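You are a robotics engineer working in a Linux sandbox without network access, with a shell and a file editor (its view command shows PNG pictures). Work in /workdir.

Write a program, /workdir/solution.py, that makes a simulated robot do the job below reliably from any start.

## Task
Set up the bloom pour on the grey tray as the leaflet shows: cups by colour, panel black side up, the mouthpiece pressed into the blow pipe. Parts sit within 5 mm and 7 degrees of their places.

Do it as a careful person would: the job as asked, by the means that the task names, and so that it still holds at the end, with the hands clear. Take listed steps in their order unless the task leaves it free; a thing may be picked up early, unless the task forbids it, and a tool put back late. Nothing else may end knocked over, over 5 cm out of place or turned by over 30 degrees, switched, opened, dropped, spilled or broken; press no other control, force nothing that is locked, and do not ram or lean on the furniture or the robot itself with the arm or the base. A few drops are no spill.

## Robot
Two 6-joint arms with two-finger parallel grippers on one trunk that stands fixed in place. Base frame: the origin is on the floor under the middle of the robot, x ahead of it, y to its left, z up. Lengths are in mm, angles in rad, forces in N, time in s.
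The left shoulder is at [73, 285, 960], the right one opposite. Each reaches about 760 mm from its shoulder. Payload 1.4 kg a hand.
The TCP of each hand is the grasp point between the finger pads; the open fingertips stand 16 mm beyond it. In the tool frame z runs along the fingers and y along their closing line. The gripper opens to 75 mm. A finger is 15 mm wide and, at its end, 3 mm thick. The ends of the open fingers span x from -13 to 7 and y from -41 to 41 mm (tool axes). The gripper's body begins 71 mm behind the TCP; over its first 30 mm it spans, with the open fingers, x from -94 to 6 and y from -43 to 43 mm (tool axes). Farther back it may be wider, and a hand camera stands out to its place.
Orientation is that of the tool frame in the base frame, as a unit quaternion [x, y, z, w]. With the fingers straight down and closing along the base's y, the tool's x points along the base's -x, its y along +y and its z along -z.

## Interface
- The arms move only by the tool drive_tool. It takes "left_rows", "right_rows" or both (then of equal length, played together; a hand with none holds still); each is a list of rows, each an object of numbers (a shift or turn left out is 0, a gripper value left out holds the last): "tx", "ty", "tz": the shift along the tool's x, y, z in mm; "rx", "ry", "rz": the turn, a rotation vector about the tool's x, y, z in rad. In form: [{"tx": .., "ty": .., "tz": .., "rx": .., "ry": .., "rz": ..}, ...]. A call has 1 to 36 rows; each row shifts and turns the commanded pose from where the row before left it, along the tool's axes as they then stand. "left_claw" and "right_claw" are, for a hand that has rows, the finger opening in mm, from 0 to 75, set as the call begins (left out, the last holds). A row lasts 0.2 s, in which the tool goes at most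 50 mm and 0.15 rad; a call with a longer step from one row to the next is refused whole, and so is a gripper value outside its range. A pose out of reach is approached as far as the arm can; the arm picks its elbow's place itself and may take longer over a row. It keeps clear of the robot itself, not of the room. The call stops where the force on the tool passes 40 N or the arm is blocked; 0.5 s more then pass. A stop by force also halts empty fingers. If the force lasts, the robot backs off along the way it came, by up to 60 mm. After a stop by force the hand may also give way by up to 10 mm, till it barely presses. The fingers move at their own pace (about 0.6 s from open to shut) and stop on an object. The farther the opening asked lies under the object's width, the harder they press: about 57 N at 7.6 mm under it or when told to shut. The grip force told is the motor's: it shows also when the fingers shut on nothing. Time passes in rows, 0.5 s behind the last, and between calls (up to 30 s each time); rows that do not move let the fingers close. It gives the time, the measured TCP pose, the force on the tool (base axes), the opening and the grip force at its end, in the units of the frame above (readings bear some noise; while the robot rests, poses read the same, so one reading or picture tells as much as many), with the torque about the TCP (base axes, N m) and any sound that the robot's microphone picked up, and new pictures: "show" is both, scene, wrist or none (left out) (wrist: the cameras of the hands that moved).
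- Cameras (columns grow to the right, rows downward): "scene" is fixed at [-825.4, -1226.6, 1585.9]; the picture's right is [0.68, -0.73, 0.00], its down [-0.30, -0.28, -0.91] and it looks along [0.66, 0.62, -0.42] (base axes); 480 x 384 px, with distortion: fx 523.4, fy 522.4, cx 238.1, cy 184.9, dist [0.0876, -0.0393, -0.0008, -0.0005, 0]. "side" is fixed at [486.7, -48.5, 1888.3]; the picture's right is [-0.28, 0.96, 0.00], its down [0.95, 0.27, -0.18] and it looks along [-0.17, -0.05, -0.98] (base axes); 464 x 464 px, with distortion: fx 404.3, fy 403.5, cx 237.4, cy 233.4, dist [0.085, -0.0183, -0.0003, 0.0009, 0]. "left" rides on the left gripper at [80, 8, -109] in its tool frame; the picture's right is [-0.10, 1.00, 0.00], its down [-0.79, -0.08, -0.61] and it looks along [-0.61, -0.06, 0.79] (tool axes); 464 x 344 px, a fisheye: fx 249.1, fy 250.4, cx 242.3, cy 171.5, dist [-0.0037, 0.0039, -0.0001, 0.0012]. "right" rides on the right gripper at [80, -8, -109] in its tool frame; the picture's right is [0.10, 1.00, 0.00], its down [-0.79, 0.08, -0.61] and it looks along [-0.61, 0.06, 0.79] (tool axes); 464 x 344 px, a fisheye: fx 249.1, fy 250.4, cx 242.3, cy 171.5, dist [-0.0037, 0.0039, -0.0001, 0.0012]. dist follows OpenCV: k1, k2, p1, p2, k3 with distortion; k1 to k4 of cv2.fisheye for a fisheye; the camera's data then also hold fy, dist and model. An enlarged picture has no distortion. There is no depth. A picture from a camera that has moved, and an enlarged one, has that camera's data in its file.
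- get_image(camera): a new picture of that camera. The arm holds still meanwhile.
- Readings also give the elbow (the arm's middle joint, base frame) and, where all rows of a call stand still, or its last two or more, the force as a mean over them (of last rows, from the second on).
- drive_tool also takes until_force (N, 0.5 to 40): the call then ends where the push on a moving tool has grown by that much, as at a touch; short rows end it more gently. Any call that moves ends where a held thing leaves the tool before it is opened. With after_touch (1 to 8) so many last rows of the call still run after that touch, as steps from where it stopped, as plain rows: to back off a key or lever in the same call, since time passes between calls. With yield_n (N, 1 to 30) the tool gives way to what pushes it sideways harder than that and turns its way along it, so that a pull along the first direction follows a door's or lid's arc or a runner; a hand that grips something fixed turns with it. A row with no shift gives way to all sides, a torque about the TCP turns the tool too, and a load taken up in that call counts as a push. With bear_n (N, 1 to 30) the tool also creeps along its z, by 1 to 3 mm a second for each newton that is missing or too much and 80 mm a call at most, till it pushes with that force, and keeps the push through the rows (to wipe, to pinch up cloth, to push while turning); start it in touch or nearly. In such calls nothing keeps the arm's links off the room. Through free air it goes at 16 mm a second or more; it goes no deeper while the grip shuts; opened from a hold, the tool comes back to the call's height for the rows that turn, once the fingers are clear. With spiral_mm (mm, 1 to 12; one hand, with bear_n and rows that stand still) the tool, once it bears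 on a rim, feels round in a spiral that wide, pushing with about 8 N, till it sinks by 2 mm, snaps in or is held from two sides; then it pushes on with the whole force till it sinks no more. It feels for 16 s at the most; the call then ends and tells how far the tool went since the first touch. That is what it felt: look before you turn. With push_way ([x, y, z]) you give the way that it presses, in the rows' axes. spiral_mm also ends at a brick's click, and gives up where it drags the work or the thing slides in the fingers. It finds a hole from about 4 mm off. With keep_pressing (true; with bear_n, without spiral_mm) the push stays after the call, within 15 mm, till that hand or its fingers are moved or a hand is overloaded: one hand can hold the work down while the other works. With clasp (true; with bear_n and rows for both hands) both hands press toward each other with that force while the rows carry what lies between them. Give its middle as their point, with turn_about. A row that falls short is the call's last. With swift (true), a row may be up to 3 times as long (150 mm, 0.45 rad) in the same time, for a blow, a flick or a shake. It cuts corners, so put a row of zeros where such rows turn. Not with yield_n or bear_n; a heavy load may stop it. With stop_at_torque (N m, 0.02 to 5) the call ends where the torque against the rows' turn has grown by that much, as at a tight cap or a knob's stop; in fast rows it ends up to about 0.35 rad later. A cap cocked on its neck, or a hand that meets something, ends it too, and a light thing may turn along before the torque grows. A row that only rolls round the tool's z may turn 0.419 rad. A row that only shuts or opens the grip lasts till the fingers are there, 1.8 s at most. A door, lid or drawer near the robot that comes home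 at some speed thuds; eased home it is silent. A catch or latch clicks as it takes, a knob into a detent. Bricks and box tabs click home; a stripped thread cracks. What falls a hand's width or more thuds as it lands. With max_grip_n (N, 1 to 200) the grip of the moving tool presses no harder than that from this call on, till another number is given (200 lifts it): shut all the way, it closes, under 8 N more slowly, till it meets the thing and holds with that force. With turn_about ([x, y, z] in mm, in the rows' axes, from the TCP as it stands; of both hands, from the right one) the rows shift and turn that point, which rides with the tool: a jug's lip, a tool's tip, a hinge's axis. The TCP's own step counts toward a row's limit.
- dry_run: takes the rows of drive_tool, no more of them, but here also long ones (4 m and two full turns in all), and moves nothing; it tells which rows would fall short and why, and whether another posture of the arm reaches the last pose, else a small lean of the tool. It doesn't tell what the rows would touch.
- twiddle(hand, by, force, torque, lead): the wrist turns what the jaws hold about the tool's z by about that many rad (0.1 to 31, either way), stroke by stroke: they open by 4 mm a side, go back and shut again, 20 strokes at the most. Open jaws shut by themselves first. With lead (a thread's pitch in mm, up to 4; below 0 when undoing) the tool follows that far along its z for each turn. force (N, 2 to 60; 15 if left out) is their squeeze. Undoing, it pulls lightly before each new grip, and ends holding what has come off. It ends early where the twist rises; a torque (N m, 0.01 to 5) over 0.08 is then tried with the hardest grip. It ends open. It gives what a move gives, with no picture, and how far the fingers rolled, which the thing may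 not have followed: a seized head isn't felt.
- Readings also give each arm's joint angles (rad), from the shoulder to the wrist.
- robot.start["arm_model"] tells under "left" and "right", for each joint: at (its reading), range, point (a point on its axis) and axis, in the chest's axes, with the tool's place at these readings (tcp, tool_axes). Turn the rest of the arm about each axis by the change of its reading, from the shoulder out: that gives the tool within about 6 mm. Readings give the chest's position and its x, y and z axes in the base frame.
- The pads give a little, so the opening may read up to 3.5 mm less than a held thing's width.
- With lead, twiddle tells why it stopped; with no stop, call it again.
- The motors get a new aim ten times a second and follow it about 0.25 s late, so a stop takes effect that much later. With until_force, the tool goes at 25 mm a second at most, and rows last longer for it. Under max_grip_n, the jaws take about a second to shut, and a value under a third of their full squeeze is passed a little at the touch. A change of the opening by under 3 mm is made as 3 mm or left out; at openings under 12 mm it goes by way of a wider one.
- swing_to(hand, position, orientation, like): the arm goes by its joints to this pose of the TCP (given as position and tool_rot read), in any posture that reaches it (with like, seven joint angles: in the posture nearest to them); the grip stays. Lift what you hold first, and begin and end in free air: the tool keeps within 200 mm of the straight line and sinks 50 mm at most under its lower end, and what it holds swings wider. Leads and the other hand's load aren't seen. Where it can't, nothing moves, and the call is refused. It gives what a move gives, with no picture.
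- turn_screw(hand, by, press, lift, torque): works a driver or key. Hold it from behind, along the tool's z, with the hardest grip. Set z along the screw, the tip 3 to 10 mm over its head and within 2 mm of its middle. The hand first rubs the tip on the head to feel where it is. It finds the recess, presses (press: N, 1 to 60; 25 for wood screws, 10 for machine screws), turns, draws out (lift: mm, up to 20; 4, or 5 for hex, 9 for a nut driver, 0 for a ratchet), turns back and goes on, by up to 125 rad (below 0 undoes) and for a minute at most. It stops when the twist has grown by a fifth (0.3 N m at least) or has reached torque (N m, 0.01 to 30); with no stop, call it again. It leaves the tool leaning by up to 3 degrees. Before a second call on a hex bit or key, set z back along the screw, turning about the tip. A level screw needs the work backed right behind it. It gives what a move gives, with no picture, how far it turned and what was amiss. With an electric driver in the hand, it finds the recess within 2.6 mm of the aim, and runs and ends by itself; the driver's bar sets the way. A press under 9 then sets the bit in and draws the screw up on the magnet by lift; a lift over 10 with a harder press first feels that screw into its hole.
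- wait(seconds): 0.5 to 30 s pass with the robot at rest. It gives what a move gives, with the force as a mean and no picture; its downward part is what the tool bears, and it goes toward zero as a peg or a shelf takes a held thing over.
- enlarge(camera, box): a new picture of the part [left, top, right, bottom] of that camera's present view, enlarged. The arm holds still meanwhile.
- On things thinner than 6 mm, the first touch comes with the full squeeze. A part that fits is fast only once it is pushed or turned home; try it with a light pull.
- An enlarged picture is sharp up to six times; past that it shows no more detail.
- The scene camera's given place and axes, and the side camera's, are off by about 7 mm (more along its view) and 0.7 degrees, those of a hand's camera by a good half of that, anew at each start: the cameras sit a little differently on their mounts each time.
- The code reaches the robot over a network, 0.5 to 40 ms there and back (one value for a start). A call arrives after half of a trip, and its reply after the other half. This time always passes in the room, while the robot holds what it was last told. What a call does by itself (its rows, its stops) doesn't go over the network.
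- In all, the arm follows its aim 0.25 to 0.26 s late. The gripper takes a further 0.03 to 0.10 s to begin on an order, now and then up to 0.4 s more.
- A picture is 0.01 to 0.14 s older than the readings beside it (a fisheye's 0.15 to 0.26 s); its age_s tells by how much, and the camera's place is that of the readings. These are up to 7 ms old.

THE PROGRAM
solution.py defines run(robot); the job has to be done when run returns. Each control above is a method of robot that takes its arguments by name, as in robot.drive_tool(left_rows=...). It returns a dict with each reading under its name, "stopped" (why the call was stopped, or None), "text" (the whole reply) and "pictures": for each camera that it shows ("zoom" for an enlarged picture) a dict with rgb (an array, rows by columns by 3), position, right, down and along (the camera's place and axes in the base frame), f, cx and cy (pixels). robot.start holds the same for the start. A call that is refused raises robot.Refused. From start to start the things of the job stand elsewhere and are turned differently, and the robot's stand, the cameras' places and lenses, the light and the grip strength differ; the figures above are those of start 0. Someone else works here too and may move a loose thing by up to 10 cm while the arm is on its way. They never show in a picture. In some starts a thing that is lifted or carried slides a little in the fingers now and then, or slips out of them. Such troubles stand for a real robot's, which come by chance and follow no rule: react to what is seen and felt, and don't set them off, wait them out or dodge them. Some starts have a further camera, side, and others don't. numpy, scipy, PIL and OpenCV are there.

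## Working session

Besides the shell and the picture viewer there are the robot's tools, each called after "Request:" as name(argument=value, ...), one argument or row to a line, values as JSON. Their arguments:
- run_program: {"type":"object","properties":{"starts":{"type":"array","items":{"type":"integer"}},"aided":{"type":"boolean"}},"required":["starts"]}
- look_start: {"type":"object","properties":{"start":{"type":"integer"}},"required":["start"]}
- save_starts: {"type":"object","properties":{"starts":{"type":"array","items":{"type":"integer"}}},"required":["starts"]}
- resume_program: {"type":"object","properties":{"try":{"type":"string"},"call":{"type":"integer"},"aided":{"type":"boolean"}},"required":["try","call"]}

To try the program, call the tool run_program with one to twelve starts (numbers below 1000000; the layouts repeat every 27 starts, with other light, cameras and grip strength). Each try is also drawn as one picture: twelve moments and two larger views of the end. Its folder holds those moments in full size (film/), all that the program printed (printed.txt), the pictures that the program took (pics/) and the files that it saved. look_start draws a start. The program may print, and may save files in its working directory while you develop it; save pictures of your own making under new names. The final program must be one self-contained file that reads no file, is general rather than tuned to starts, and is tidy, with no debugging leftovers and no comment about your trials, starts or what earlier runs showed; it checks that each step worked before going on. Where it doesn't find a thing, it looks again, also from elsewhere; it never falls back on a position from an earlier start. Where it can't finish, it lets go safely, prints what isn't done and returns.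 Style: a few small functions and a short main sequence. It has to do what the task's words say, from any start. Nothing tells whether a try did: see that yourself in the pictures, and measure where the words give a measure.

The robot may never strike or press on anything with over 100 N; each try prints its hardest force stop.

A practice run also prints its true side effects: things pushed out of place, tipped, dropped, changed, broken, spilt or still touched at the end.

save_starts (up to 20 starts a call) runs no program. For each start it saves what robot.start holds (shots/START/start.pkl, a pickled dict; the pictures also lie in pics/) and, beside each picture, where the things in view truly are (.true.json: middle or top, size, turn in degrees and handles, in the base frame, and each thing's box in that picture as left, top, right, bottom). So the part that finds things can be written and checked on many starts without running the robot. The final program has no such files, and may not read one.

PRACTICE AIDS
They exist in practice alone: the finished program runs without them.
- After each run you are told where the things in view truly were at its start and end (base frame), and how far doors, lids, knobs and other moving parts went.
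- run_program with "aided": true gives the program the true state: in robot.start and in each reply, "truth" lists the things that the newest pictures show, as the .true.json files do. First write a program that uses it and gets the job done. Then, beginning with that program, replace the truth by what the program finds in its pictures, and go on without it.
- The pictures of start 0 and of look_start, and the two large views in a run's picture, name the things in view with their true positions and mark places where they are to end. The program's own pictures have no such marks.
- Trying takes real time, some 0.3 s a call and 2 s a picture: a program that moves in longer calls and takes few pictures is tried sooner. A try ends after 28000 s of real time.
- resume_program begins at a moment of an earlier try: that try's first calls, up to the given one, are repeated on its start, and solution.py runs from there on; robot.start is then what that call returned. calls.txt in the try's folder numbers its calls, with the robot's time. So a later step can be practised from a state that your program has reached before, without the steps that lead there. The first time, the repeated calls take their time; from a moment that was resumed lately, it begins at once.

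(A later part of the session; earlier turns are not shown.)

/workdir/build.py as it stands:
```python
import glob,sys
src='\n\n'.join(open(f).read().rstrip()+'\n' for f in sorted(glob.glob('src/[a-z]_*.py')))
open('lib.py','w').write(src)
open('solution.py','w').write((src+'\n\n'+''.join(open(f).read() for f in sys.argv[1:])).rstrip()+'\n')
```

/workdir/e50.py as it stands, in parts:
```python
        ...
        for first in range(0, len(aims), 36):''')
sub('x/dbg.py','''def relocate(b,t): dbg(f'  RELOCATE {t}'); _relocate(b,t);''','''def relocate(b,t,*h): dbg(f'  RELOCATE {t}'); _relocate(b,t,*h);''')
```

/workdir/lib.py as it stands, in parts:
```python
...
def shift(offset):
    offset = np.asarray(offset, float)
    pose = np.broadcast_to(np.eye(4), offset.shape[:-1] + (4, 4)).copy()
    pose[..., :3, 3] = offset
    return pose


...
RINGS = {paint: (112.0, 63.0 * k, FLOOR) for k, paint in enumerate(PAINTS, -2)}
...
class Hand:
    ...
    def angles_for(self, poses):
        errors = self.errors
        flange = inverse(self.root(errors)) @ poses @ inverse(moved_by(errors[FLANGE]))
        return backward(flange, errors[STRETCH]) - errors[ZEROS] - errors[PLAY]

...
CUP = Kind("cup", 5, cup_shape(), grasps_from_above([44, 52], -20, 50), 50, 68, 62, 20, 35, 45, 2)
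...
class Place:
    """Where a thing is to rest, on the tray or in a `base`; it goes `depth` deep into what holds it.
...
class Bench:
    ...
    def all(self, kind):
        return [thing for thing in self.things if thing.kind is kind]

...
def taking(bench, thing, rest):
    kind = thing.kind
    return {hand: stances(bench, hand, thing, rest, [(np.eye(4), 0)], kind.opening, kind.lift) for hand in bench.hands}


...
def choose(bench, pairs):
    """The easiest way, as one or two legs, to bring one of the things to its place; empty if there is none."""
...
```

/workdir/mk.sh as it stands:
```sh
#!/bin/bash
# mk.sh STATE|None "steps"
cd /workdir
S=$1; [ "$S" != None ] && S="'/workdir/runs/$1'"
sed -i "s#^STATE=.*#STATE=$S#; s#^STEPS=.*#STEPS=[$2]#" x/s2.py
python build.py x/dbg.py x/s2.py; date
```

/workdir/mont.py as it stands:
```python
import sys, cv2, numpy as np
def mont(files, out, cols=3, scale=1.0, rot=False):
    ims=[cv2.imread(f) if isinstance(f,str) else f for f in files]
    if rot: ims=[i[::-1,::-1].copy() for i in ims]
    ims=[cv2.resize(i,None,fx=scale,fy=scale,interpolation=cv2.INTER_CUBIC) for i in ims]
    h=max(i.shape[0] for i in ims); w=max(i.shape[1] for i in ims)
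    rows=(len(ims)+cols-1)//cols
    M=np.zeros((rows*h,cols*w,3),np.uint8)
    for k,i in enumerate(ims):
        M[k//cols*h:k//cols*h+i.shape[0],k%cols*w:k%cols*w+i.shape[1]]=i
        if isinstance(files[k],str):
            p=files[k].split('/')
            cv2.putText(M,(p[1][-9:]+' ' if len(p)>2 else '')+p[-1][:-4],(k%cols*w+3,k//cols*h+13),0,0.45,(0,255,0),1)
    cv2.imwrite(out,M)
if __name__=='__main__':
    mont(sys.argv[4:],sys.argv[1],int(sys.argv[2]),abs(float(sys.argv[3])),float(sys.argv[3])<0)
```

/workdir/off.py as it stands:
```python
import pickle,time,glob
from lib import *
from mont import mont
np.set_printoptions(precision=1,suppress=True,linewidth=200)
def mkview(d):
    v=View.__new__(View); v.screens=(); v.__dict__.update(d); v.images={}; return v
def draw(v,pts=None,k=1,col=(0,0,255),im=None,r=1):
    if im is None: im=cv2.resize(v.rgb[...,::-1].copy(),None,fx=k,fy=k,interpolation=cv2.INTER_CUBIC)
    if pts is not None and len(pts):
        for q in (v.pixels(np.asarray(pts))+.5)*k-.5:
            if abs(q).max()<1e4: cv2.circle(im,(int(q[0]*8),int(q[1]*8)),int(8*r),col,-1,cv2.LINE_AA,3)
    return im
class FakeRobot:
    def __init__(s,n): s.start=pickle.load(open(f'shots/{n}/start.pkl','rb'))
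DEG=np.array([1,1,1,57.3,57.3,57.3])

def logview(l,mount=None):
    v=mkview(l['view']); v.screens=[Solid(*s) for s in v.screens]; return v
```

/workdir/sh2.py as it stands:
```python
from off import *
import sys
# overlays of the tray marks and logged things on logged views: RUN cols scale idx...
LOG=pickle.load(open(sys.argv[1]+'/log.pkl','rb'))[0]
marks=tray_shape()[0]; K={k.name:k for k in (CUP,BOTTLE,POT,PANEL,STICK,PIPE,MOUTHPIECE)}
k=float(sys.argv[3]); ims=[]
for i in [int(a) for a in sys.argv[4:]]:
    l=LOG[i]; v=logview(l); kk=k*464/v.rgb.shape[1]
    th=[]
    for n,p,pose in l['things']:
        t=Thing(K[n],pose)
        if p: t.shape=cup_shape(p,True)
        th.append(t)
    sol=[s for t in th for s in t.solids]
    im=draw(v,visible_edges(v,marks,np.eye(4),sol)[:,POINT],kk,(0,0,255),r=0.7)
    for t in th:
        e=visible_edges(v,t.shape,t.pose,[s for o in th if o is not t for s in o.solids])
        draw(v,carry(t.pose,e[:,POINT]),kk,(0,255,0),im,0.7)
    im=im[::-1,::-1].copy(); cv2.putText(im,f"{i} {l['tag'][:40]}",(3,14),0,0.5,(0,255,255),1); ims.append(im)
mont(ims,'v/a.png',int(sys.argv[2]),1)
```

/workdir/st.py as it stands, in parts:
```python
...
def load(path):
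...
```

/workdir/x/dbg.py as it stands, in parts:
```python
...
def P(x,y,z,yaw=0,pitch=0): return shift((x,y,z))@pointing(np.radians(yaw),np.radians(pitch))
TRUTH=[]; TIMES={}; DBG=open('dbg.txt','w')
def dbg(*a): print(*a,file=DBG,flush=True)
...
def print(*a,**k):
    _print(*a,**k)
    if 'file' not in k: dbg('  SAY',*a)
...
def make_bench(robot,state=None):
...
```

```bash
cd /workdir && sed -n '428,470p' runs/050_start4/dbg.txt | cut -c1-150; tail -12 runs/050_start4/dbg.txt | cut -c1-170; cat > rp.py <<'EOF'
from off import *
import sys
exec(open('x/dbg.py').read().replace("open('dbg.txt','w')","open('/dev/null','w')"))
class R(FakeRobot):
    Refused=RuntimeError
b=make_bench(R(int(sys.argv[2])),'runs/'+sys.argv[1]+'.pkl')
for h in b.hands: h.angles=h.angles_for(h.rest)
for c in b.all(CUP):
    t0=time.time(); w=choose(b,[(c,Place(shift(RINGS[c.paint]),15,paint=c.paint))])
    tk=taking(b,c,c.pose)
    print(c.paint,[(l.hand.side,round(l.cost)) for l in w],[np.isfinite(s.costs).sum() for s in tk.values()],round(time.time()-t0))
EOF
python rp.py 050_start4/state1289 4
```

```text
  took 1.1 56.9N z 100
  creep 45mm n7  [-0.1  0.3 -0. ] w1.2 f4
  #148 cal r 86/0.78 [ 1.2  1.2  1.9  0.2 -0.2 -0. ]
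  #148 cal2 r 133/0.58 [ 0.1 -0.4 -0.4 -0.   0.  -0.1]
  #148 refit purple cup 89/0.77 [ 0.   0.  -0.   0.  -0.   0.1] -> [112.2   0.3   4.4] yaw -0 lean 0.2 ERR[ 0.5  0.1 -0.6]
  #148 hold 123/0.89 [ 0.2  0.3 -0.  -0.3  0.3 -0.1] ERR[-0.6  0.5  0.2]
  creep 10mm n8  [-0.3 -0.1 -2.2] w7.0 f1
  #150 cal r 82/0.87 [ 0.1  0.3  0.9  0.1 -0.1  0. ]
  #150 cal2 r 215/0.69 [ 0.2 -0.8 -0.4  0.  -0.1 -0. ]
  #150 refit purple cup 134/0.77 [ 0.   0.  -0.  -0.  -0.  -0.1] -> [112.1   0.4   4.2] yaw -1 lean 0.2 ERR[ 0.3  0.3 -0.8]
  #150 hold 109/0.79 [ 0.2 -0.   0.  -0.2  0.5 -0.1] ERR[-0.4 -0.6 -0.1]
  creep 1mm n8 FAIL [-2.5 -0.8 -6.4] w6.3 f5
  creep 3mm n7 FAIL [-2.1 -2.3 -5.1] w12.3 f5
  creep 27mm n10  [-1.7 -0.6 -2.2] w3.1 f4
  #152 cal r 83/0.84 [ 0.5  0.3  0.9  0.1 -0.1 -0. ]
  #152 cal2 r 144/0.65 [ 0.  -0.3 -0.9 -0.   0.  -0.1]
  #152 refit purple cup 73/0.79 [-0.  -0.   0.   0.  -0.  -0.7] -> [111.3  -0.1   4.2] yaw -6 lean 0.3 ERR[ 0.6  0.7 -0.8]
  #152 hold 113/0.82 [-0.   0.1  0.  -0.  -0.  -0.1] ERR[-0.1 -0.3  0.1]
  creep 8mm n6  [0.5 0.1 0.4] w2.3 f14
  #154 cal r 87/0.84 [ 0.8  0.5  1.5  0.1 -0.2  0. ]
  #154 cal2 r 179/0.64 [ 0.1 -0.2 -0.4 -0.1 -0.  -0.1]
  #154 refit purple cup 108/0.73 [ 0. -0.  0. -0. -0. -0.] -> [111.2  -0.1   4.3] yaw -6 lean 0.3 ERR[ 0.4  0.7 -0.7]
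  #154 hold 116/0.85 [ 0.  0. -0. -0.  0. -0.] ERR[-0.9 -0.5 -0.2]
  creep 2mm n2  [ 0.2 -0.   1. ] w1.5 f12
  creep 9mm n13  [0.6 1.  1.8] w10.3 f3
  creep 44mm n9  [-0.5  0.3  2.1] w1.9 f9
  grip 16 -> 16.2 0.1N z 108.6
  creep 0mm n1  [ 0.3 -0.2 -0.1] w0.0 f0
  creep 35mm n7  [1.6 0.1 0.9] w2.5 f9
  #156 cal r 75/0.62 [ 0.1  0.6  0.9  0.1 -0.1  0. ]
  #156 cal2 r 429/0.62 [-0.2 -1.  -0.2 -0.   0.  -0.1]
  #156 refit stick 103/0.77 [-0.3 -1.6  0.2 -3.  -0.7 -0.4] -> [112.7  -0.6   7.5] yaw 80 lean 3.3 ERR[-0.7 -1.2 -1.6]
  PUT stick misfit [2.1 4.9]
== call 1081 t2035 right stick [ 138.8 -273.8] -> [111.9 -62.6   7.7] cost 15 yaw -0 pitch 60 h 88
  grip 22 -> 22.1 0.1N z 294.8
  #158 cal r 43/0.69 [ 0.5 -0.   0.4  0.  -0.  -0. ]
  #158 cal2 r 132/0.58 [-0.5  0.3 -0.7  0.   0.   0. ]
  #158 refit stick 93/0.59 [ 0.3 -0.  -0.4 -0.   0.6 -0.2] -> [ 140.2 -273.8   -0.7] yaw -0 lean 0.6 ERR[-0.7  0.1 -0.7]
  creep 7mm n3  [-0.2  1.5  0.6] w4.5 f6
  creep 66mm n10  [0.3 1.5 0.3] w3.4 f6
  #159 refit stick 75/0.97 [ 0.7 -0.  -0.2 -0.1  1.8  0.2] -> [ 139.8 -274.3   -1.4] yaw 0 lean 1.8 ERR[ 0.1 -0.3 -1.4]
  creep 2mm n2  [-0.4 -1.  -0.4] w1.0 f8
  grip 0 -> 1.1 57.0N z 86.7
  #196 cal2 r 403/0.64 [-0.2  1.2  0.  -0.1  0.1 -0.2]
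  #197 cal r 185/0.67 [ 0.7 -0.6 -0.1 -0.  -0.1 -0.1]
  #197 refit panel 624/0.98 [ 1.6 -1.9 -1.  -0.1  0.2 -0. ] -> [-50.4  -0.2  63.7] yaw -0 lean 0.2 ERR[-0.1  0.7 -1.3]
  SAY Giving up: not every cup sits in its place
  SAY Not done: cup
  END cup (-0.3,1.1|-86|0) (-1.3,-0.9|-87|0) (0.7,1.1|-90|0) (-0.3,-1.9|-90|0) (-0.3,-0.9|-101|0)
  END stick (-2.3,-2.9|-84|5) (-2.3,0.1|79|3) (-3.3,-2.9|-87|4) (-0.3,1.1|89|3) (-0.3,-1.9|90|5)
  END bottle (0.7,-1.9|93|0)
  END pot (-0.3,0.1|98|0) (0.7,0.1|88|0) (0.7,-2.9|-33|0)
  END panel (-0.3,-0.9|-90|0)
  END pipe (0.7,0.1|-135|0)
  SAY real 2905 cpu 272
white [] [np.int64(0), np.int64(0)] 7
purple [] [np.int64(0), np.int64(0)] 6
yellow [] [np.int64(0), np.int64(0)] 7
pink [] [np.int64(0), np.int64(0)] 6
black [('left', 29)] [np.int64(2), np.int64(0)] 5
```

```bash
cd /workdir && ./mk.sh None "" && python -m pyflakes lib.py 2>/dev/null | head; nproc
```

```text
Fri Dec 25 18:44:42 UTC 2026
2
```

Request:
run_program(
  starts=[0,13,4,14],
  aided=true,
)

```text
start 0: the program ran to its end; ended at 1442 s after 1434 calls; force stops 0; side effects: none; picture: runs/066_start0/film.png
truly, at the start (base frame, mm): stand pot middle [472.0, 236.0, 759.0], turned -101.0 degrees; stand pot middle [442.0, 362.0, 759.0], turned 180.0 degrees; primed oval panel middle [267.0, 302.0, 787.0], turned -90.0 degrees; mixing stick middle [483.0, -195.0, 794.0], turned 0.0 degrees; lidded black paint cup middle [292.0, -308.0, 754.0], turned -90.0 degrees; lidded white paint cup middle [220.0, -404.0, 754.0], turned -76.0 degrees; stand pot middle [387.0, -300.0, 759.0], turned -80.0 degrees; lidded pink paint cup middle [217.0, -308.0, 754.0], turned -90.0 degrees; mixing stick middle [483.0, -318.0, 794.0], turned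 0.0 degrees; mixing stick middle [483.0, -236.0, 794.0], turned 0.0 degrees; lidded yellow paint cup middle [217.0, -228.0, 754.0], turned -90.0 degrees; mixing stick middle [483.0, -359.0, 794.0], turned 0.0 degrees; lidded purple paint cup middle [292.0, -228.0, 754.0], turned -90.0 degrees; activator bottle middle [326.0, -403.0, 771.0], turned -24.0 degrees; short blow pipe middle [377.0, -395.0, 802.0], turned 180.0 degrees; mixing stick middle [483.0, -277.0, 794.0], turned 0.0 degrees
truly, at the end (base frame, mm): stand pot middle [348.0, -4.0, 764.0], turned -53.0 degrees; stand pot middle [260.0, 49.0, 764.0], turned 136.0 degrees; primed oval panel middle [292.0, -3.0, 797.0], turned -90.0 degrees; mixing stick middle [456.0, -125.0, 803.0], turned 90.0 degrees; lidded black paint cup middle [454.0, 122.0, 759.0], turned -90.0 degrees; lidded white paint cup middle [454.0, 60.0, 759.0], turned 91.0 degrees; stand pot middle [258.0, -56.0, 764.0], turned -127.0 degrees; lidded pink paint cup middle [453.0, -66.0, 759.0], turned 91.0 degrees; mixing stick middle [455.0, 63.0, 803.0], turned 91.0 degrees; mixing stick middle [454.0, -64.0, 803.0], turned 91.0 degrees; lidded yellow paint cup middle [454.0, -128.0, 759.0], turned -90.0 degrees; mixing stick middle [454.0, 124.0, 803.0], turned 90.0 degrees; lidded purple paint cup middle [455.0, -3.0, 759.0], turned -90.0 degrees; activator bottle middle [378.0, 125.0, 776.0], turned 14.0 degrees; short blow pipe middle [378.0, -135.0, 807.0], turned -172.0 degrees; mixing stick middle [456.0, 0.0, 803.0], turned 90.0 degrees
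The bloom pour is set up.
real 1648 cpu 137

start 13: the program ran to its end; ended at 1488 s after 1474 calls; force stops 0; side effects: none; picture: runs/066_start13/film.png
truly, at the start (base frame, mm): stand pot middle [442.0, 287.0, 759.0], turned -130.0 degrees; stand pot middle [442.0, 412.0, 759.0], turned 180.0 degrees; primed oval panel middle [267.0, 352.0, 787.0], turned -90.0 degrees; mixing stick middle [483.0, -145.0, 794.0], turned 0.0 degrees; lidded black paint cup middle [292.0, -258.0, 754.0], turned -90.0 degrees; lidded white paint cup middle [217.0, -338.0, 754.0], turned -90.0 degrees; stand pot middle [387.0, -250.0, 759.0], turned -80.0 degrees; lidded pink paint cup middle [217.0, -258.0, 754.0], turned -90.0 degrees; mixing stick middle [483.0, -268.0, 794.0], turned 0.0 degrees; mixing stick middle [483.0, -186.0, 794.0], turned 0.0 degrees; lidded yellow paint cup middle [217.0, -178.0, 754.0], turned -90.0 degrees; mixing stick middle [483.0, -309.0, 794.0], turned 0.0 degrees; lidded purple paint cup middle [292.0, -178.0, 754.0], turned -90.0 degrees; activator bottle middle [292.0, -338.0, 771.0], turned -90.0 degrees; short blow pipe middle [377.0, -345.0, 802.0], turned 180.0 degrees; mixing stick middle [483.0, -227.0, 794.0], turned 0.0 degrees
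truly, at the end (base frame, mm): stand pot middle [348.0, 49.0, 764.0], turned 135.0 degrees; stand pot middle [262.0, 102.0, 764.0], turned 134.0 degrees; primed oval panel middle [294.0, 48.0, 797.0], turned -90.0 degrees; mixing stick middle [455.0, 168.0, 803.0], turned 90.0 degrees; lidded black paint cup middle [454.0, 172.0, 759.0], turned -90.0 degrees; lidded white paint cup middle [453.0, 109.0, 759.0], turned -91.0 degrees; stand pot middle [261.0, -5.0, 764.0], turned -165.0 degrees; lidded pink paint cup middle [454.0, -15.0, 759.0], turned -90.0 degrees; mixing stick middle [453.0, -14.0, 803.0], turned 89.0 degrees; mixing stick middle [453.0, 112.0, 803.0], turned 89.0 degrees; lidded yellow paint cup middle [454.0, -81.0, 759.0], turned -91.0 degrees; mixing stick middle [454.0, -77.0, 803.0], turned 89.0 degrees; lidded purple paint cup middle [453.0, 46.0, 759.0], turned -90.0 degrees; activator bottle middle [376.0, 174.0, 776.0], turned 50.0 degrees; short blow pipe middle [378.0, -85.0, 807.0], turned -172.0 degrees; mixing stick middle [454.0, 48.0, 803.0], turned 90.0 degrees
The bloom pour is set up.
real 1681 cpu 141

start 4: the program ran to its end; ended at 1815 s after 1953 calls; force stops 0; side effects: none; picture: runs/066_start4/film.png
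truly, at the start (base frame, mm): stand pot middle [542.0, 387.0, 759.0], turned -130.0 degrees; stand pot middle [542.0, 512.0, 759.0], turned 180.0 degrees; primed oval panel middle [367.0, 452.0, 787.0], turned -90.0 degrees; mixing stick middle [583.0, -45.0, 794.0], turned 0.0 degrees; lidded black paint cup middle [392.0, -158.0, 754.0], turned -90.0 degrees; lidded white paint cup middle [295.0, -242.0, 754.0], turned 81.0 degrees; stand pot middle [487.0, -150.0, 759.0], turned -80.0 degrees; lidded pink paint cup middle [317.0, -158.0, 754.0], turned -90.0 degrees; mixing stick middle [583.0, -168.0, 794.0], turned 0.0 degrees; mixing stick middle [583.0, -86.0, 794.0], turned 0.0 degrees; lidded yellow paint cup middle [317.0, -78.0, 754.0], turned -90.0 degrees; mixing stick middle [583.0, -209.0, 794.0], turned 0.0 degrees; lidded purple paint cup middle [392.0, -78.0, 754.0], turned -90.0 degrees; activator bottle middle [521.0, -65.0, 771.0], turned 91.0 degrees; short blow pipe middle [477.0, -245.0, 802.0], turned 180.0 degrees; mixing stick middle [583.0, -127.0, 794.0], turned 0.0 degrees
truly, at the end (base frame, mm): stand pot middle [447.0, 148.0, 764.0], turned -82.0 degrees; stand pot middle [360.0, 199.0, 764.0], turned 90.0 degrees; primed oval panel middle [391.0, 147.0, 797.0], turned -90.0 degrees; mixing stick middle [552.0, 270.0, 803.0], turned -87.0 degrees; lidded black paint cup middle [554.0, 274.0, 759.0], turned -88.0 degrees; lidded white paint cup middle [553.0, 210.0, 759.0], turned -90.0 degrees; stand pot middle [359.0, 94.0, 764.0], turned -30.0 degrees; lidded pink paint cup middle [554.0, 83.0, 759.0], turned -92.0 degrees; mixing stick middle [556.0, 148.0, 803.0], turned 89.0 degrees; mixing stick middle [551.0, 208.0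, 803.0], turned -89.0 degrees; lidded yellow paint cup middle [553.0, 21.0, 759.0], turned -92.0 degrees; mixing stick middle [554.0, 86.0, 803.0], turned 88.0 degrees; lidded purple paint cup middle [555.0, 146.0, 759.0], turned -91.0 degrees; activator bottle middle [477.0, 273.0, 776.0], turned 94.0 degrees; short blow pipe middle [478.0, 15.0, 807.0], turned -131.0 degrees; mixing stick middle [553.0, 18.0, 803.0], turned 88.0 degrees
the panel was not lifted
the panel was not lifted
things have been moved near the pipe
The bloom pour is set up.
real 2062 cpu 125

start 14: the program ran to its end; ended at 991 s after 789 calls; force stops 0; side effects: bs pot2 broken; picture: runs/066_start14/film.png
truly, at the start (base frame, mm): stand pot middle [542.0, 387.0, 759.0], turned -130.0 degrees; stand pot middle [542.0, 512.0, 759.0], turned 180.0 degrees; primed oval panel middle [367.0, 452.0, 787.0], turned -90.0 degrees; mixing stick middle [583.0, -45.0, 794.0], turned 0.0 degrees; lidded black paint cup middle [392.0, -158.0, 754.0], turned -90.0 degrees; lidded white paint cup middle [307.0, -250.0, 754.0], turned 138.0 degrees; stand pot middle [487.0, -150.0, 759.0], turned -80.0 degrees; lidded pink paint cup middle [317.0, -158.0, 754.0], turned -90.0 degrees; mixing stick middle [583.0, -168.0, 794.0], turned 0.0 degrees; mixing stick middle [583.0, -86.0, 794.0], turned 0.0 degrees; lidded yellow paint cup middle [317.0, -78.0, 754.0], turned -90.0 degrees; mixing stick middle [583.0, -209.0, 794.0], turned 0.0 degrees; lidded purple paint cup middle [392.0, -78.0, 754.0], turned -90.0 degrees; activator bottle middle [421.0, -260.0, 771.0], turned -168.0 degrees; short blow pipe middle [477.0, -245.0, 802.0], turned 180.0 degrees; mixing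 stick middle [583.0, -127.0, 794.0], turned 0.0 degrees
truly, at the end (base frame, mm): stand pot middle [448.0, 146.0, 764.0], turned 97.0 degrees; stand pot middle [542.0, 512.0, 759.0], turned 180.0 degrees; primed oval panel middle [367.0, 452.0, 787.0], turned -90.0 degrees; mixing stick middle [583.0, -45.0, 794.0], turned 0.0 degrees; lidded black paint cup middle [555.0, 272.0, 759.0], turned -90.0 degrees; lidded white paint cup middle [554.0, 209.0, 759.0], turned -90.0 degrees; stand pot middle [488.0, -150.0, 759.0], turned -80.0 degrees; lidded pink paint cup middle [555.0, 83.0, 759.0], turned -91.0 degrees; mixing stick middle [583.0, -168.0, 794.0], turned 0.0 degrees; mixing stick middle [583.0, -86.0, 794.0], turned 0.0 degrees; lidded yellow paint cup middle [555.0, 20.0, 759.0], turned -90.0 degrees; mixing stick middle [583.0, -209.0, 794.0], turned 0.0 degrees; lidded purple paint cup middle [553.0, 146.0, 759.0], turned -90.0 degrees; activator bottle middle [476.0, 275.0, 776.0], turned -78.0 degrees; short blow pipe middle [477.0, -245.0, 802.0], turned 180.0 degrees; mixing stick middle [583.0, -127.0, 794.0], turned 0.0 degrees
the pot was not lifted
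things have been moved near the pot
things have been moved near the pot
things have been moved near the pot
things have been moved near the pot
things have been moved near the pot
things have been moved near the pot
things have been moved near the pot
things have been moved near the pot
things have been moved near the pot
things have been moved near the pot
things have been moved near the pot
Giving up: not every pot sits in its place
Not done: pot, panel, stick, pipe, mouthpiece
real 1026 cpu 184
```

```bash
cd /workdir; sed -n '/== call.* pot/,$p' runs/066_start14/dbg.txt | cut -c1-150 | head -75; for n in 0 13 4; do grep "END" runs/066_start$n/dbg.txt | cut -c1-130; grep -c "RELOC" runs/066_start$n/dbg.txt; done
```

```text
== call 537 t648 left pot [ 99.7 239.9] -> [6. 0. 5.] cost 14 yaw 119 pitch 0 h 56
  grip 75 -> 75.0 0.1N z 293.7
  #80 cal l 46/0.70 [ 0.1  0.7 -0.   0.   0.   0.1]
  #80 cal2 l 437/0.84 [ 0.4  0.6  0.6 -0.1 -0.1 -0. ]
  #80 refit pot 452/0.75 [-0.3  0.8 -0.3  0.1  0.2 -1.5] -> [ 99.4 240.7  -0. ] yaw -2 lean 0.2 ERR[-0.2  0.6 -0. ]
  creep 6mm n4  [-0.4 -0.   1. ] w0.6 f11
  creep 31mm n12  [0.5 0.4 0.8] w2.0 f3
  #81 refit pot 216/0.78 [-1.1  0.5  0.5 -0.   0.1 -0.4] -> [ 98.3 241.3   0.5] yaw -2 lean 0.3 ERR[-1.3  1.2  0.5]
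  creep 2mm n2  [ 0.6 -0.4 -1.7] w1.8 f4
  grip 65 -> 65.4 1.6N z 55.0
  took 65.4 1.6N z 55
  creep 35mm n14  [0.9 0.1 0.7] w2.4 f3
  #83 cal l 216/0.73 [ 0.3  0.6  0.1  0.1 -0.   0.1]
  #83 hold 380/0.74 [ 0.6  0.1 -0.6  0.1  0.1 -0. ] ERR[ 0.6 -0.1  0.4]
  creep 15mm n5  [-1.1  0.2 -1.8] w1.6 f3
  #85 cal l 248/0.74 [-0.5  0.5 -0.4  0.1  0.1  0. ]
  #85 hold 386/0.75 [ 0.1  0.  -0.1  0.  -0.1 -0. ] ERR[0.7 0.7 0.7]
  creep 2mm n1  [-0.3 -0.3 -0.2] w0.5 f2
  creep 8mm n2  [ 1.2 -0.7  0.7] w1.4 f3
  creep 6mm n2  [-0.2  0.1  1.5] w1.0 f4
  grip 75 -> 75.0 0.1N z 59.3
  creep 0mm n1  [-0.1  0.1 -0.5] w0.5 f4
  creep 18mm n4  [-0.8  0.3  0.4] w1.8 f4
  #87 cal l 280/0.73 [-0.7  0.5 -0.5  0.1  0.1  0.1]
  #87 refit pot 461/0.77 [ 0.2  0.6 -0.3  0.   0.   0. ] -> [ 6.3 -0.5  4.7] yaw -135 lean 0.0 ERR[ 0.6  0.4 -0.3]
  PUT pot misfit [0.6 0. ]
== call 615 t721 right pot [  44.9 -297. ] -> [-82. -54.   5.] cost 16 yaw 121 pitch 10 h 56
  grip 75 -> 75.0 0.0N z 297.8
  #89 cal r 65/0.86 [-0.   0.4  0.6  0.  -0.   0. ]
  #89 cal2 r 388/0.61 [-0.4 -0.3  0.1  0.   0.  -0. ]
  #89 refit pot 437/0.77 [-0.8 -0.1  0.1  0.1  0.1  1.1] -> [  44.2 -297.1    0.3] yaw 2 lean 0.2 ERR[-0.5 -0.3  0.3]
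  creep 8mm n2  [ 1.  -0.7  2.5] w0.4 f2
  creep 33mm n6  [ 0.8 -0.9  0.9] w2.2 f2
  #90 refit pot 198/0.74 [ 0.4  0.2 -0.1  0.  -0.   0.4] -> [  44.6 -297.     0.2] yaw 3 lean 0.2 ERR[-0.1 -0.2  0.2]
  creep 1mm n1  [0.5 0.6 1. ] w1.2 f3
   STOP 632 stopped in row 3 (right hand): the held thing left the tool; the commanded pose is now the measured one
   TEXT 632 heard: crack
  grip 64 -> 64.0 0.1N z 57.2
  grip 75 -> 75.0 0.1N z 57.2
  grip 63 -> 63.1 0.1N z 57.2
  grip 75 -> 75.0 0.0N z 57.2
  grip 62 -> 61.9 0.1N z 57.2
  grip 75 -> 75.0 0.1N z 57.2
  took 75.0 0.1N z 57
  grip 75 -> 75.0 0.0N z 57.2
  creep 1mm n1  [-1.8  0.1 -0.6] w1.6 f3
  creep 18mm n5  [-0.7 -0.9 -0.6] w2.0 f3
  #92 cal r 82/0.88 [ 0.1 -0.6 -0.7 -0.1  0.1 -0. ]
  #92 cal2 r 328/0.62 [-0.2 -0.1 -0.5 -0.   0.  -0.1]
  #92 refit pot 177/0.31 [ 2.3  3.1 -5.3  0.  -1.3  2.2] -> [  44.6 -297.     0.2] yaw 3 lean 0.2 ERR[-1.1 -0.2  0.2]
  RELOCATE pot
  #93 cal r 180/0.76 [ 1.2 -1.4 -0.3 -0.1 -0.1 -0.1]
  #93 refit pot 120/0.34 [-0.5 -0.5 -0.5 -0.   0.  -0.2] -> [  44.6 -297.     0.2] yaw 3 lean 0.2 ERR[-1.1 -0.2  0.2]
  #94 cal r 211/0.70 [ 1.2 -1.8 -0.8 -0.2 -0.  -0.1]
  #94 refit pot 308/0.40 [ 4.9  2.4  0.1 -0.4 -0.4 -1.5] -> [  44.6 -297.     0.2] yaw 3 lean 0.2 ERR[-1.1 -0.2  0.2]
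  #94 refit pot 297/0.39 [-0.   0.  -0.  -0.1 -0.1  0. ] -> [  49.3 -294.3   -0. ] yaw 1 lean 0.0 ERR[ 3.6  2.6 -0. ]
  found pot [  49.3 -294.3   -0. ]
  SAY the pot was not lifted
== call 659 t766 right pot [  49.3 -294.3] -> [-82. -54.   5.] cost 16 yaw 121 pitch 0 h 56
  grip 75 -> 75.0 0.0N z 290.0
  #96 cal r 53/0.91 [-0.4  0.4  0.2  0.  -0.   0.1]
  #96 cal2 r 377/0.70 [ 0.  -0.2 -0.6 -0.   0.  -0. ]
  #96 refit pot 203/0.34 [-1.3 -0.1 -5.   0.3 -1.4  6.3] -> [  49.3 -294.3   -0. ] yaw 1 lean 0.0 ERR[ 3.6  2.6 -0. ]
  RELOCATE pot
  #97 cal r 170/0.76 [ 0.7  0.1  0.6  0.1 -0.1 -0. ]
  #97 cal2 r 919/0.85 [-0.2 -0.3 -0.5 -0.1 -0.  -0. ]
  #97 refit pot 166/0.39 [-6.2 -3.5 -1.   0.2 -0.   0.2] -> [  49.3 -294.3   -0. ] yaw 1 lean 0.0 ERR[ 3.6  2.6 -0. ]
  #98 cal r 209/0.75 [ 0.8  0.3  0.7  0.1 -0.1 -0. ]
  #98 refit pot 298/0.36 [-0.1 -0.6  0.1 -0.  -0.1 -0.5] -> [  49.3 -294.3   -0. ] yaw 1 lean 0.0 ERR[ 3.6  2.6 -0. ]
  #99 cal r 226/0.84 [ 1.   0.3  0.9  0.  -0.1  0. ]
  #99 refit pot 464/0.41 [ 0.1 -0.6  0.3 -0.1 -0.1 -0.4] -> [  49.3 -294.3   -0. ] yaw 1 lean 0.0 ERR[ 3.6  2.6 -0. ]
  #99 refit pot 458/0.41 [-0.1  0.   0.3 -0.1 -0.1 -0.1] -> [  49.5 -294.9    0.2] yaw -1 lean 0.0 ERR[3.8 2.  0.2]
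  found pot [  49.5 -294.9    0.2]
  SAY things have been moved near the pot
== call 671 t793 right pot [  49.5 -294.9] -> [-82. -54.   5.] cost 16 yaw 14 pitch 20 h 56
  END cup (-0.3,-0.9|-90|0) (-0.3,0.1|91|0) (-1.3,0.1|91|0) (-0.3,1.1|-90|0) (0.7,0.1|-90|0)
  END stick (1.7,4.1|90|5) (0.7,3.1|91|5) (-0.3,2.1|91|2) (-0.3,1.1|90|2) (1.7,3.1|90|5)
  END bottle (0.7,0.1|14|0) (109.7,-654.9|-99|0)
  END pot (-0.3,-0.9|-53|0) (-0.3,-1.9|136|0) (-2.3,1.1|-127|0)
  END panel (-0.3,0.1|-90|0)
  END pipe (0.7,0.1|-172|0)
1
  END cup (-0.3,-0.9|-90|0) (-1.3,-0.9|-91|0) (-0.3,1.1|-90|0) (-0.3,-1.9|-91|0) (-1.3,-0.9|-90|0)
  END stick (0.7,-4.9|90|5) (-1.3,2.1|89|1) (-1.3,2.1|89|3) (-0.3,2.1|89|5) (-0.3,1.1|90|2)
  END bottle (-1.3,-0.9|50|0)
  END pot (-0.3,2.1|135|0) (1.7,1.1|134|0) (0.7,2.1|-165|0)
  END panel (1.7,1.1|-90|0)
  END pipe (0.7,0.1|-172|0)
1
  END cup (-0.3,1.1|-88|0) (-1.3,0.1|-90|0) (-0.3,-0.9|-92|0) (-1.3,0.1|-92|0) (0.7,-0.9|-91|0)
  END stick (-2.3,-2.9|-87|5) (1.7,1.1|89|1) (-3.3,-1.9|-89|4) (-0.3,2.1|88|5) (-1.3,-2.9|88|4)
  END bottle (-0.3,-1.9|94|0)
  END pot (-1.3,1.1|-82|0) (-0.3,-1.9|90|0) (-1.3,1.1|-30|0)
  END panel (-1.3,0.1|-90|0)
  END pipe (0.7,0.1|-131|0)
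3
```

```bash
cd /workdir && for r in runs/04[6-9]_* runs/051_*; do echo "# $r $(wc -l < $r/printed.txt) cracks $(grep -c 'heard: crack' $r/dbg.txt)"; done; for r in runs/048_start0 runs/049_start0; do head -12 $r/printed.txt | cut -c1-140; done; grep -h CRACK runs/04[6-9]_*/printed.txt | cut -c1-150; python - <<'EOF'
import pickle,numpy as np
np.set_printoptions(precision=1,suppress=True,linewidth=200)
for m in pickle.load(open('/workdir/runs/066_start14/moves.pkl','rb')):
    if 626<m['call']<636: print(m['call'],round(m['t'],1),m['gap'],m['squeeze'],np.array(m['force']),(m['aims'][-1]-m['motors'])*1000,len(m['aims']))
EOF
```

```text
# runs/046_start0 2 cracks 1
# runs/046_start3 2 cracks 0
# runs/046_start7 2 cracks 1
# runs/046_start8 2 cracks 0
# runs/047_start0 3 cracks 1
# runs/047_start13 4 cracks 1
# runs/047_start4 6 cracks 0
# runs/047_start7 7 cracks 0
# runs/048_start0 5 cracks 3
# runs/048_start13 5 cracks 3
# runs/048_start2 4 cracks 3
# runs/048_start7 10 cracks 2
# runs/049_start0 6 cracks 1
# runs/049_start13 9 cracks 1
# runs/049_start2 9 cracks 2
# runs/049_start5 8 cracks 2
# runs/051_start0 7 cracks 0
# runs/051_start13 7 cracks 0
# runs/051_start2 2 cracks 0
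# runs/051_start5 2 cracks 0
pot0 rel15 p0 g64 z56: 8>15 c14S>15 c12S>17 8>14 7>9 12>3
pot0 rel0 p0 g65 z54: c1S>1 CRACK
pot1 rel15 p0 g64 z54: c31S>28/62.7 c0S>0 CRACK
pot2 rel0 p0 g65 z56: 16>22 c21S>13 c14>11 c15S>20 c14>17 16>13
pot2 rel8 p0 g64 z55: c430(2.0s)>2 CRACK
pot0 rel15 p0: 63.7r1z55:25S(1.7)>26/62.4,62.4 63.7r1z56:19S(1.6)>27/62.4,62.4 63.7r3z56:28S(1.7)>27/62.4,62.4 63.7r1z58:23S(1.7)>20/62.3,62
pot0 rel15 p20: 63.7r3z58:16S(1.7)>24/62.4,62.4 63.7r3z58:18S(1.6)>20/62.4,62.4
pot0 rel0 p0: 64.7r1z56:16S(2.2)>9/64.5,64.5 65r3z56:15(1.5)>21/63.4,63.4
pot1 rel0 p0: 64.7r3z56:37S(1.8)>30/63.6,63.6 64.7r3z55:12S(1.7)>0/65.2,64.3 CRACK
pot2 rel15 p0: 63.7r1z57:1S(1.8)>1/64.0,64.0 CRACK
{(False, 3): [13, 4, 1, 0], (True, 1): [12, 11, 4, 1], (False, 1): [5, 3, 0, 0], (True, 3): [10, 9, 6, 1]}
B 59:62.3/1.9>1.7 q4; 59:62.3/2.3>2.1; 60:62.3/1.3>1.6; 60:62.4/1.9>1.9 q4; 61:62.3/2.3>2.2; 60:62.4/2.0>2.1; 62:62.3/2.5>1.6 q3; 60:62.4/2.6>2.3; 59:
B 57:62.6/2.9>3.1 q5s; 57:62.6/2.6>2.6; 60:62.2/1.6>2.0; 59:62.6/2.8>2.6 q6; 58:62.6/2.5>2.7; 56:61.5/2.8S>2.8; 56:61.9/2.2S>2.9 q8; 55:62.6/3.1>3.1; 
pot0 rel0 p0 g65 z54: c1S>1 CRACK
pot1 rel15 p0 g64 z54: c31S>28/62.7 c0S>0 CRACK
pot2 rel8 p0 g64 z55: c430(2.0s)>2 CRACK
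pot0 rel15 p20 g64 z55: 19>12 c24S>26/62.8 16S>17 c3S>1 CRACK
pot1 rel8 p0 g64 z57: 26>24 24>23 22>22 25>23 21>27 c0S>2 CRACK
pot2 rel0 p20 g65 z54: c23>27 24S>23 c3S>11 c6S>9 10>8 c1S>0 CRACK
pot0 rel15 p20 g64 z56: c21S>16 c12S>15 16>15 c19S>16 c1S>0 CRACK
pot1 rel8 p0 g64 z56: 25S>26 19>18 21>21 c1S>0 CRACK
pot2 rel8 p0 g64 z55: c0S>1 CRACK
pot0 rel0 p20 g65 z54: c32S>32 c0S>0 CRACK
pot2 rel15 p20 g64 z56: 17>17 c16S>18 c0S>0 CRACK
pot1 rel0 p0: 64.7r3z56:37S(1.8)>30/63.6,63.6 64.7r3z55:12S(1.7)>0/65.2,64.3 CRACK
pot2 rel15 p0: 63.7r1z57:1S(1.8)>1/64.0,64.0 CRACK
pot0 rel15 p20: 64.4r1z55:33(0.7)>0/62.4,65.1 63.7r3z55:2(2.0)>0/64.7,63.6 CRACK
pot1 rel8 p0: 63.7r1z55:323S(2.3)>0/60.1,63.2 CRACK
pot2 rel0 p0: 64.7r1z57:23S(1.7)>21/63.2,63.2 64.7r1z56:23S(1.5)>21/63.6,63.6 65.4r3z55:2S(1.7)>0/65.5,65.5 CRACK
pot0 rel15 p0: 63.7r1z55:22S(1.9)>19/62.9,62.9 63.7r3z55:26S(1.8)>27/62.9,62.9 63.7r1z55:1S(1.9)>0/64.0,64.0 CRACK
pot2 rel15 p0: 64.7r3z57:0(1.5)>0/65.0,65.0 CRACK
pot1 rel15 p0: 63.7r1z58:16S(1.6)>24/62.2,62.2 63.7r1z57:1S(1.6)>1/63.8,63.8 CRACK
pot2 rel15 p0: 63.7r1z57:33(0.7)>1/61.9,64.6 64.4r3z56:1(1.5)>0/64.3,64.3 CRACK
627 649.3 75.0 0.0 [-2.7 -1.4  2.8] [  7.2  17.9   9.5 -14.4   8.1  11.3] 3
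628 650.2 75.0 0.1 [0.3 0.4 2.3] [  9.3  17.9  14.2 -17.1   8.1  13. ] 3
630 651.1 75.0 0.0 [-1.8 -1.1  2.4] [  7.1  17.9  14.8 -16.    6.1 -14.4] 3
631 651.8 75.0 0.0 [ 1.1 -0.7 -0.4] [0. 0. 0. 0. 2. 0.] 2
632 653.1 56.8 13.7 [-0.4  0.1  0.3] [2. 0. 0. 0. 2. 0.] 4
633 653.8 64.0 0.1 [1.1 0.1 0.5] [0. 0. 0. 0. 0. 0.] 2
634 654.5 64.0 0.1 [ 0.8 -0.1  1.4] [0. 0. 0. 0. 0. 0.] 2
635 655.6 75.0 0.1 [-1.  -0.5  0.2] [0. 0. 0. 0. 0. 0.] 4
```

```bash
cd /workdir && cat x/s5.py | cut -c1-260; ls runs/066_start14/pics | wc -l; python sh2.py runs/066_start14 3 0.9 89 90 92
```

```text
CR=[]
wrap(Hand,'follow_readings',lambda r,h,a: 'crack' in h.reply['text'] and CR.append(1))
def true_pot(h,t):
    o=np.r_[np.round((np.array([47.7,73.1])-BENCH[0].hands[1].errors[PLACE][:2])/50)*50+(342.3,-3.1),729]
    return min((x for x in TRUTH if 'pot' in x['name']),key=lambda x:np.linalg.norm(t.pose[:3,3]+o-x['centre']))
def pose_for(bench,h,t,rel,pitch,z):
    y0=true_pot(h,t)['yaw']+rel
    T=np.array([shift(t.pose[:3,3]*(1,1,0)+z*Z)@pointing(np.radians(y0+k),np.radians(pitch)) for k in range(0,360,30)])
    ok=np.minimum(bench.slack(h,T,75,bench.obstacles(h,t)),bench.slack(h,raised(T,35),75,bench.obstacles(h,t)))
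    return T[np.argmax(ok-2*np.abs(h.angles_for(T)[:,5])-3*np.array([way_length(h.pose,x) for x in T])/280)]
def shut(h,gap,rows):
    t0=h.reply['time_s']; s=h.play([h.aim]*rows,**{h.side+'_claw':gap}); return s,h.reply['time_s']-t0
def run(robot):
  bench=make_bench(robot); rng=np.random.default_rng(int(abs(robot.start['left_position'][0])*100)); TAB={}
  try:
    for h in bench.hands[::-1]: h.move(h.rest,rests=0)
    survey(bench); T1=time.time()
    for k,t in enumerate(sorted(bench.all(POT),key=lambda t:-t.pose[1,3])):
      h=bench.hands[0 if t.pose[1,3]>0 else 1]; bench.park(bench.other(h)); h.grip(75); CR.clear()
      try:
        look_over(bench,h,t.pose[:2,3],60,[])
        while not CR and time.time()-T1<(k+1)*SPAN:
          rel,pitch,gap0=CONDS[rng.integers(len(CONDS))]
          bench.travel(h,raised(pose_for(bench,h,t,rel,pitch,56),30))
          if not refit(bench,look(bench,h,outline_points(t)),t).good: relocate(bench,t); continue
          T=pose_for(bench,h,t,rel,pitch,56)
          if way_length(h.pose,raised(T,30))>30: continue
          h.creep(raised(T,22)); h.creep(T,1.5); out=[]
          for rep in range(10):
            frac,rows=(0,0,0.4,-0.3)[rng.integers(4)],(1,3)[rng.integers(2)]; gap=gap0+frac
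            h.nudge(h.angles_for(T@shift(Y*(-1)**rep*0.8))); h.leads=0.75*usual_leads(h.angles); h.slacken()
            s,dt=shut(h,gap,rows); q=h.squeeze; g1=h.gap
            h.reply=robot.wait(seconds=0.8); CALLS[0]+=1; CR.extend([1]*('crack' in h.reply['text']))
            g=f"{gap}r{rows}z{h.pose[2,3]:.0f}:{q*10:.0f}{'S' if s else ''}({dt:.1f})>{h.squeeze*10:.0f}/{g1},{h.gap}"; dbg('  C',rel,pitch,g)
            odd=abs(h.gap-h.squeeze/7.5-round(gap))>0.55 or dt>1.75 and not s
            shut(h,75,1); TAB[frac!=0,rows]=TAB.get((frac!=0,rows),0)+np.array([1,bool(s),odd,bool(CR)])
            if odd or CR: out.append(g)
            if CR: out.append('CRACK'); break
          if out: print(f'pot{k} rel{rel} p{pitch}:',' '.join(out))
          h.creep(raised(T,30))
      except Trouble as e: print(repr(e))
  except Exception as e: traceback.print_exc(limit=-2)
  print({k:v.tolist() for k,v in TAB.items()})
SPAN=300
CONDS=[(15,0,64),(15,0,65),(0,0,65),(15,20,64),(8,0,64)]
310
```

View /workdir/v/a.png

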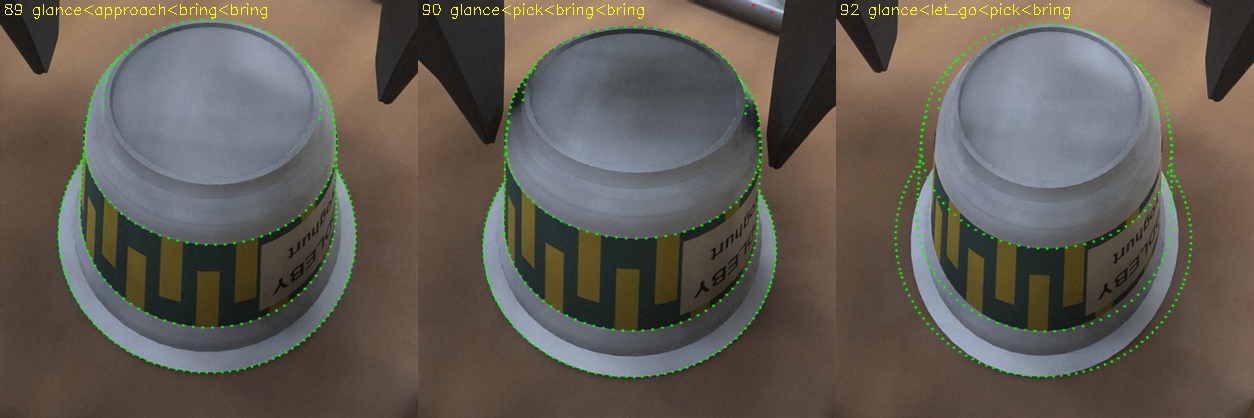

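```bash
cd /workdir && for r in 047_start0 048_start0; do echo "## $r"; sed -n '/^CR=\[\]/,$p' runs/$r/solution.py | sed -n '/^def run/,$p' | sed -n '14,34p' | cut -c1-230; done; for r in runs/047_* runs/049_*; do echo $r; tail -1 $r/printed.txt | cut -c1-200; done;  cat runs/047_start4/printed.txt | cut -c1-200; grep -h "took" runs/0[3-6]*/dbg.txt | awk '$2>60' | wc -l
```

```text
## 047_start0
## 048_start0
          if way_length(h.pose,raised(T,30))>30: continue
          h.creep(raised(T,22)); h.creep(T,1.5); h.grip(75); out=[]
          for rep in range(6):
            cap=(200,3)[rng.integers(2)]
            s,dt=shut(h,gap,cap); g=f"{'c' if cap<9 else ''}{h.squeeze*10:.0f}{'S' if s else ''}{f'({dt:.1f}s)' if dt>1.75 and not s else ''}"
            h.play([h.aim]*3); g+=f'>{h.squeeze*10:.0f}'+(f'/{h.gap}' if abs(h.gap-gap)>0.7 else '')
            shut(h,75,200); out.append(g)
            if CR: out.append('CRACK'); break
            h.reply=robot.wait(seconds=1.5); CALLS[0]+=1
          print(f'pot{k} rel{rel} p{pitch} g{gap} z{h.pose[2,3]:.0f}:',' '.join(out)); h.creep(raised(T,30))
      except Trouble as e: print(repr(e))
  except Exception as e: traceback.print_exc(limit=-2)
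SPAN=240
CONDS=[(15,0,64),(0,0,65),(15,20,64),(0,20,65),(8,0,64)]
runs/047_start0
real 1373 cpu 148
runs/047_start13
real 1728 cpu 159
runs/047_start4
real 2399 cpu 250
runs/047_start7
real 3890 cpu 167
runs/049_start0
{(False, 3): [13, 4, 1, 0], (True, 1): [12, 11, 4, 1], (False, 1): [5, 3, 0, 0], (True, 3): [10, 9, 6, 1]}
runs/049_start13
{(False, 3): [20, 9, 0, 0], (False, 1): [13, 2, 0, 0], (True, 3): [15, 12, 7, 2], (True, 1): [17, 12, 10, 1]}
runs/049_start2
{(False, 1): [12, 2, 0, 0], (False, 3): [16, 5, 0, 0], (True, 3): [21, 14, 11, 1], (True, 1): [20, 16, 11, 1]}
runs/049_start5
{(False, 3): [23, 2, 1, 0], (False, 1): [15, 1, 0, 0], (True, 1): [20, 13, 8, 1], (True, 3): [13, 10, 5, 1]}
the panel was not lifted
things have been moved near the stick
things have been moved near the stick
Giving up: the stick was not found again
Not done: stick, pipe, mouthpiece
real 2399 cpu 250
113
```

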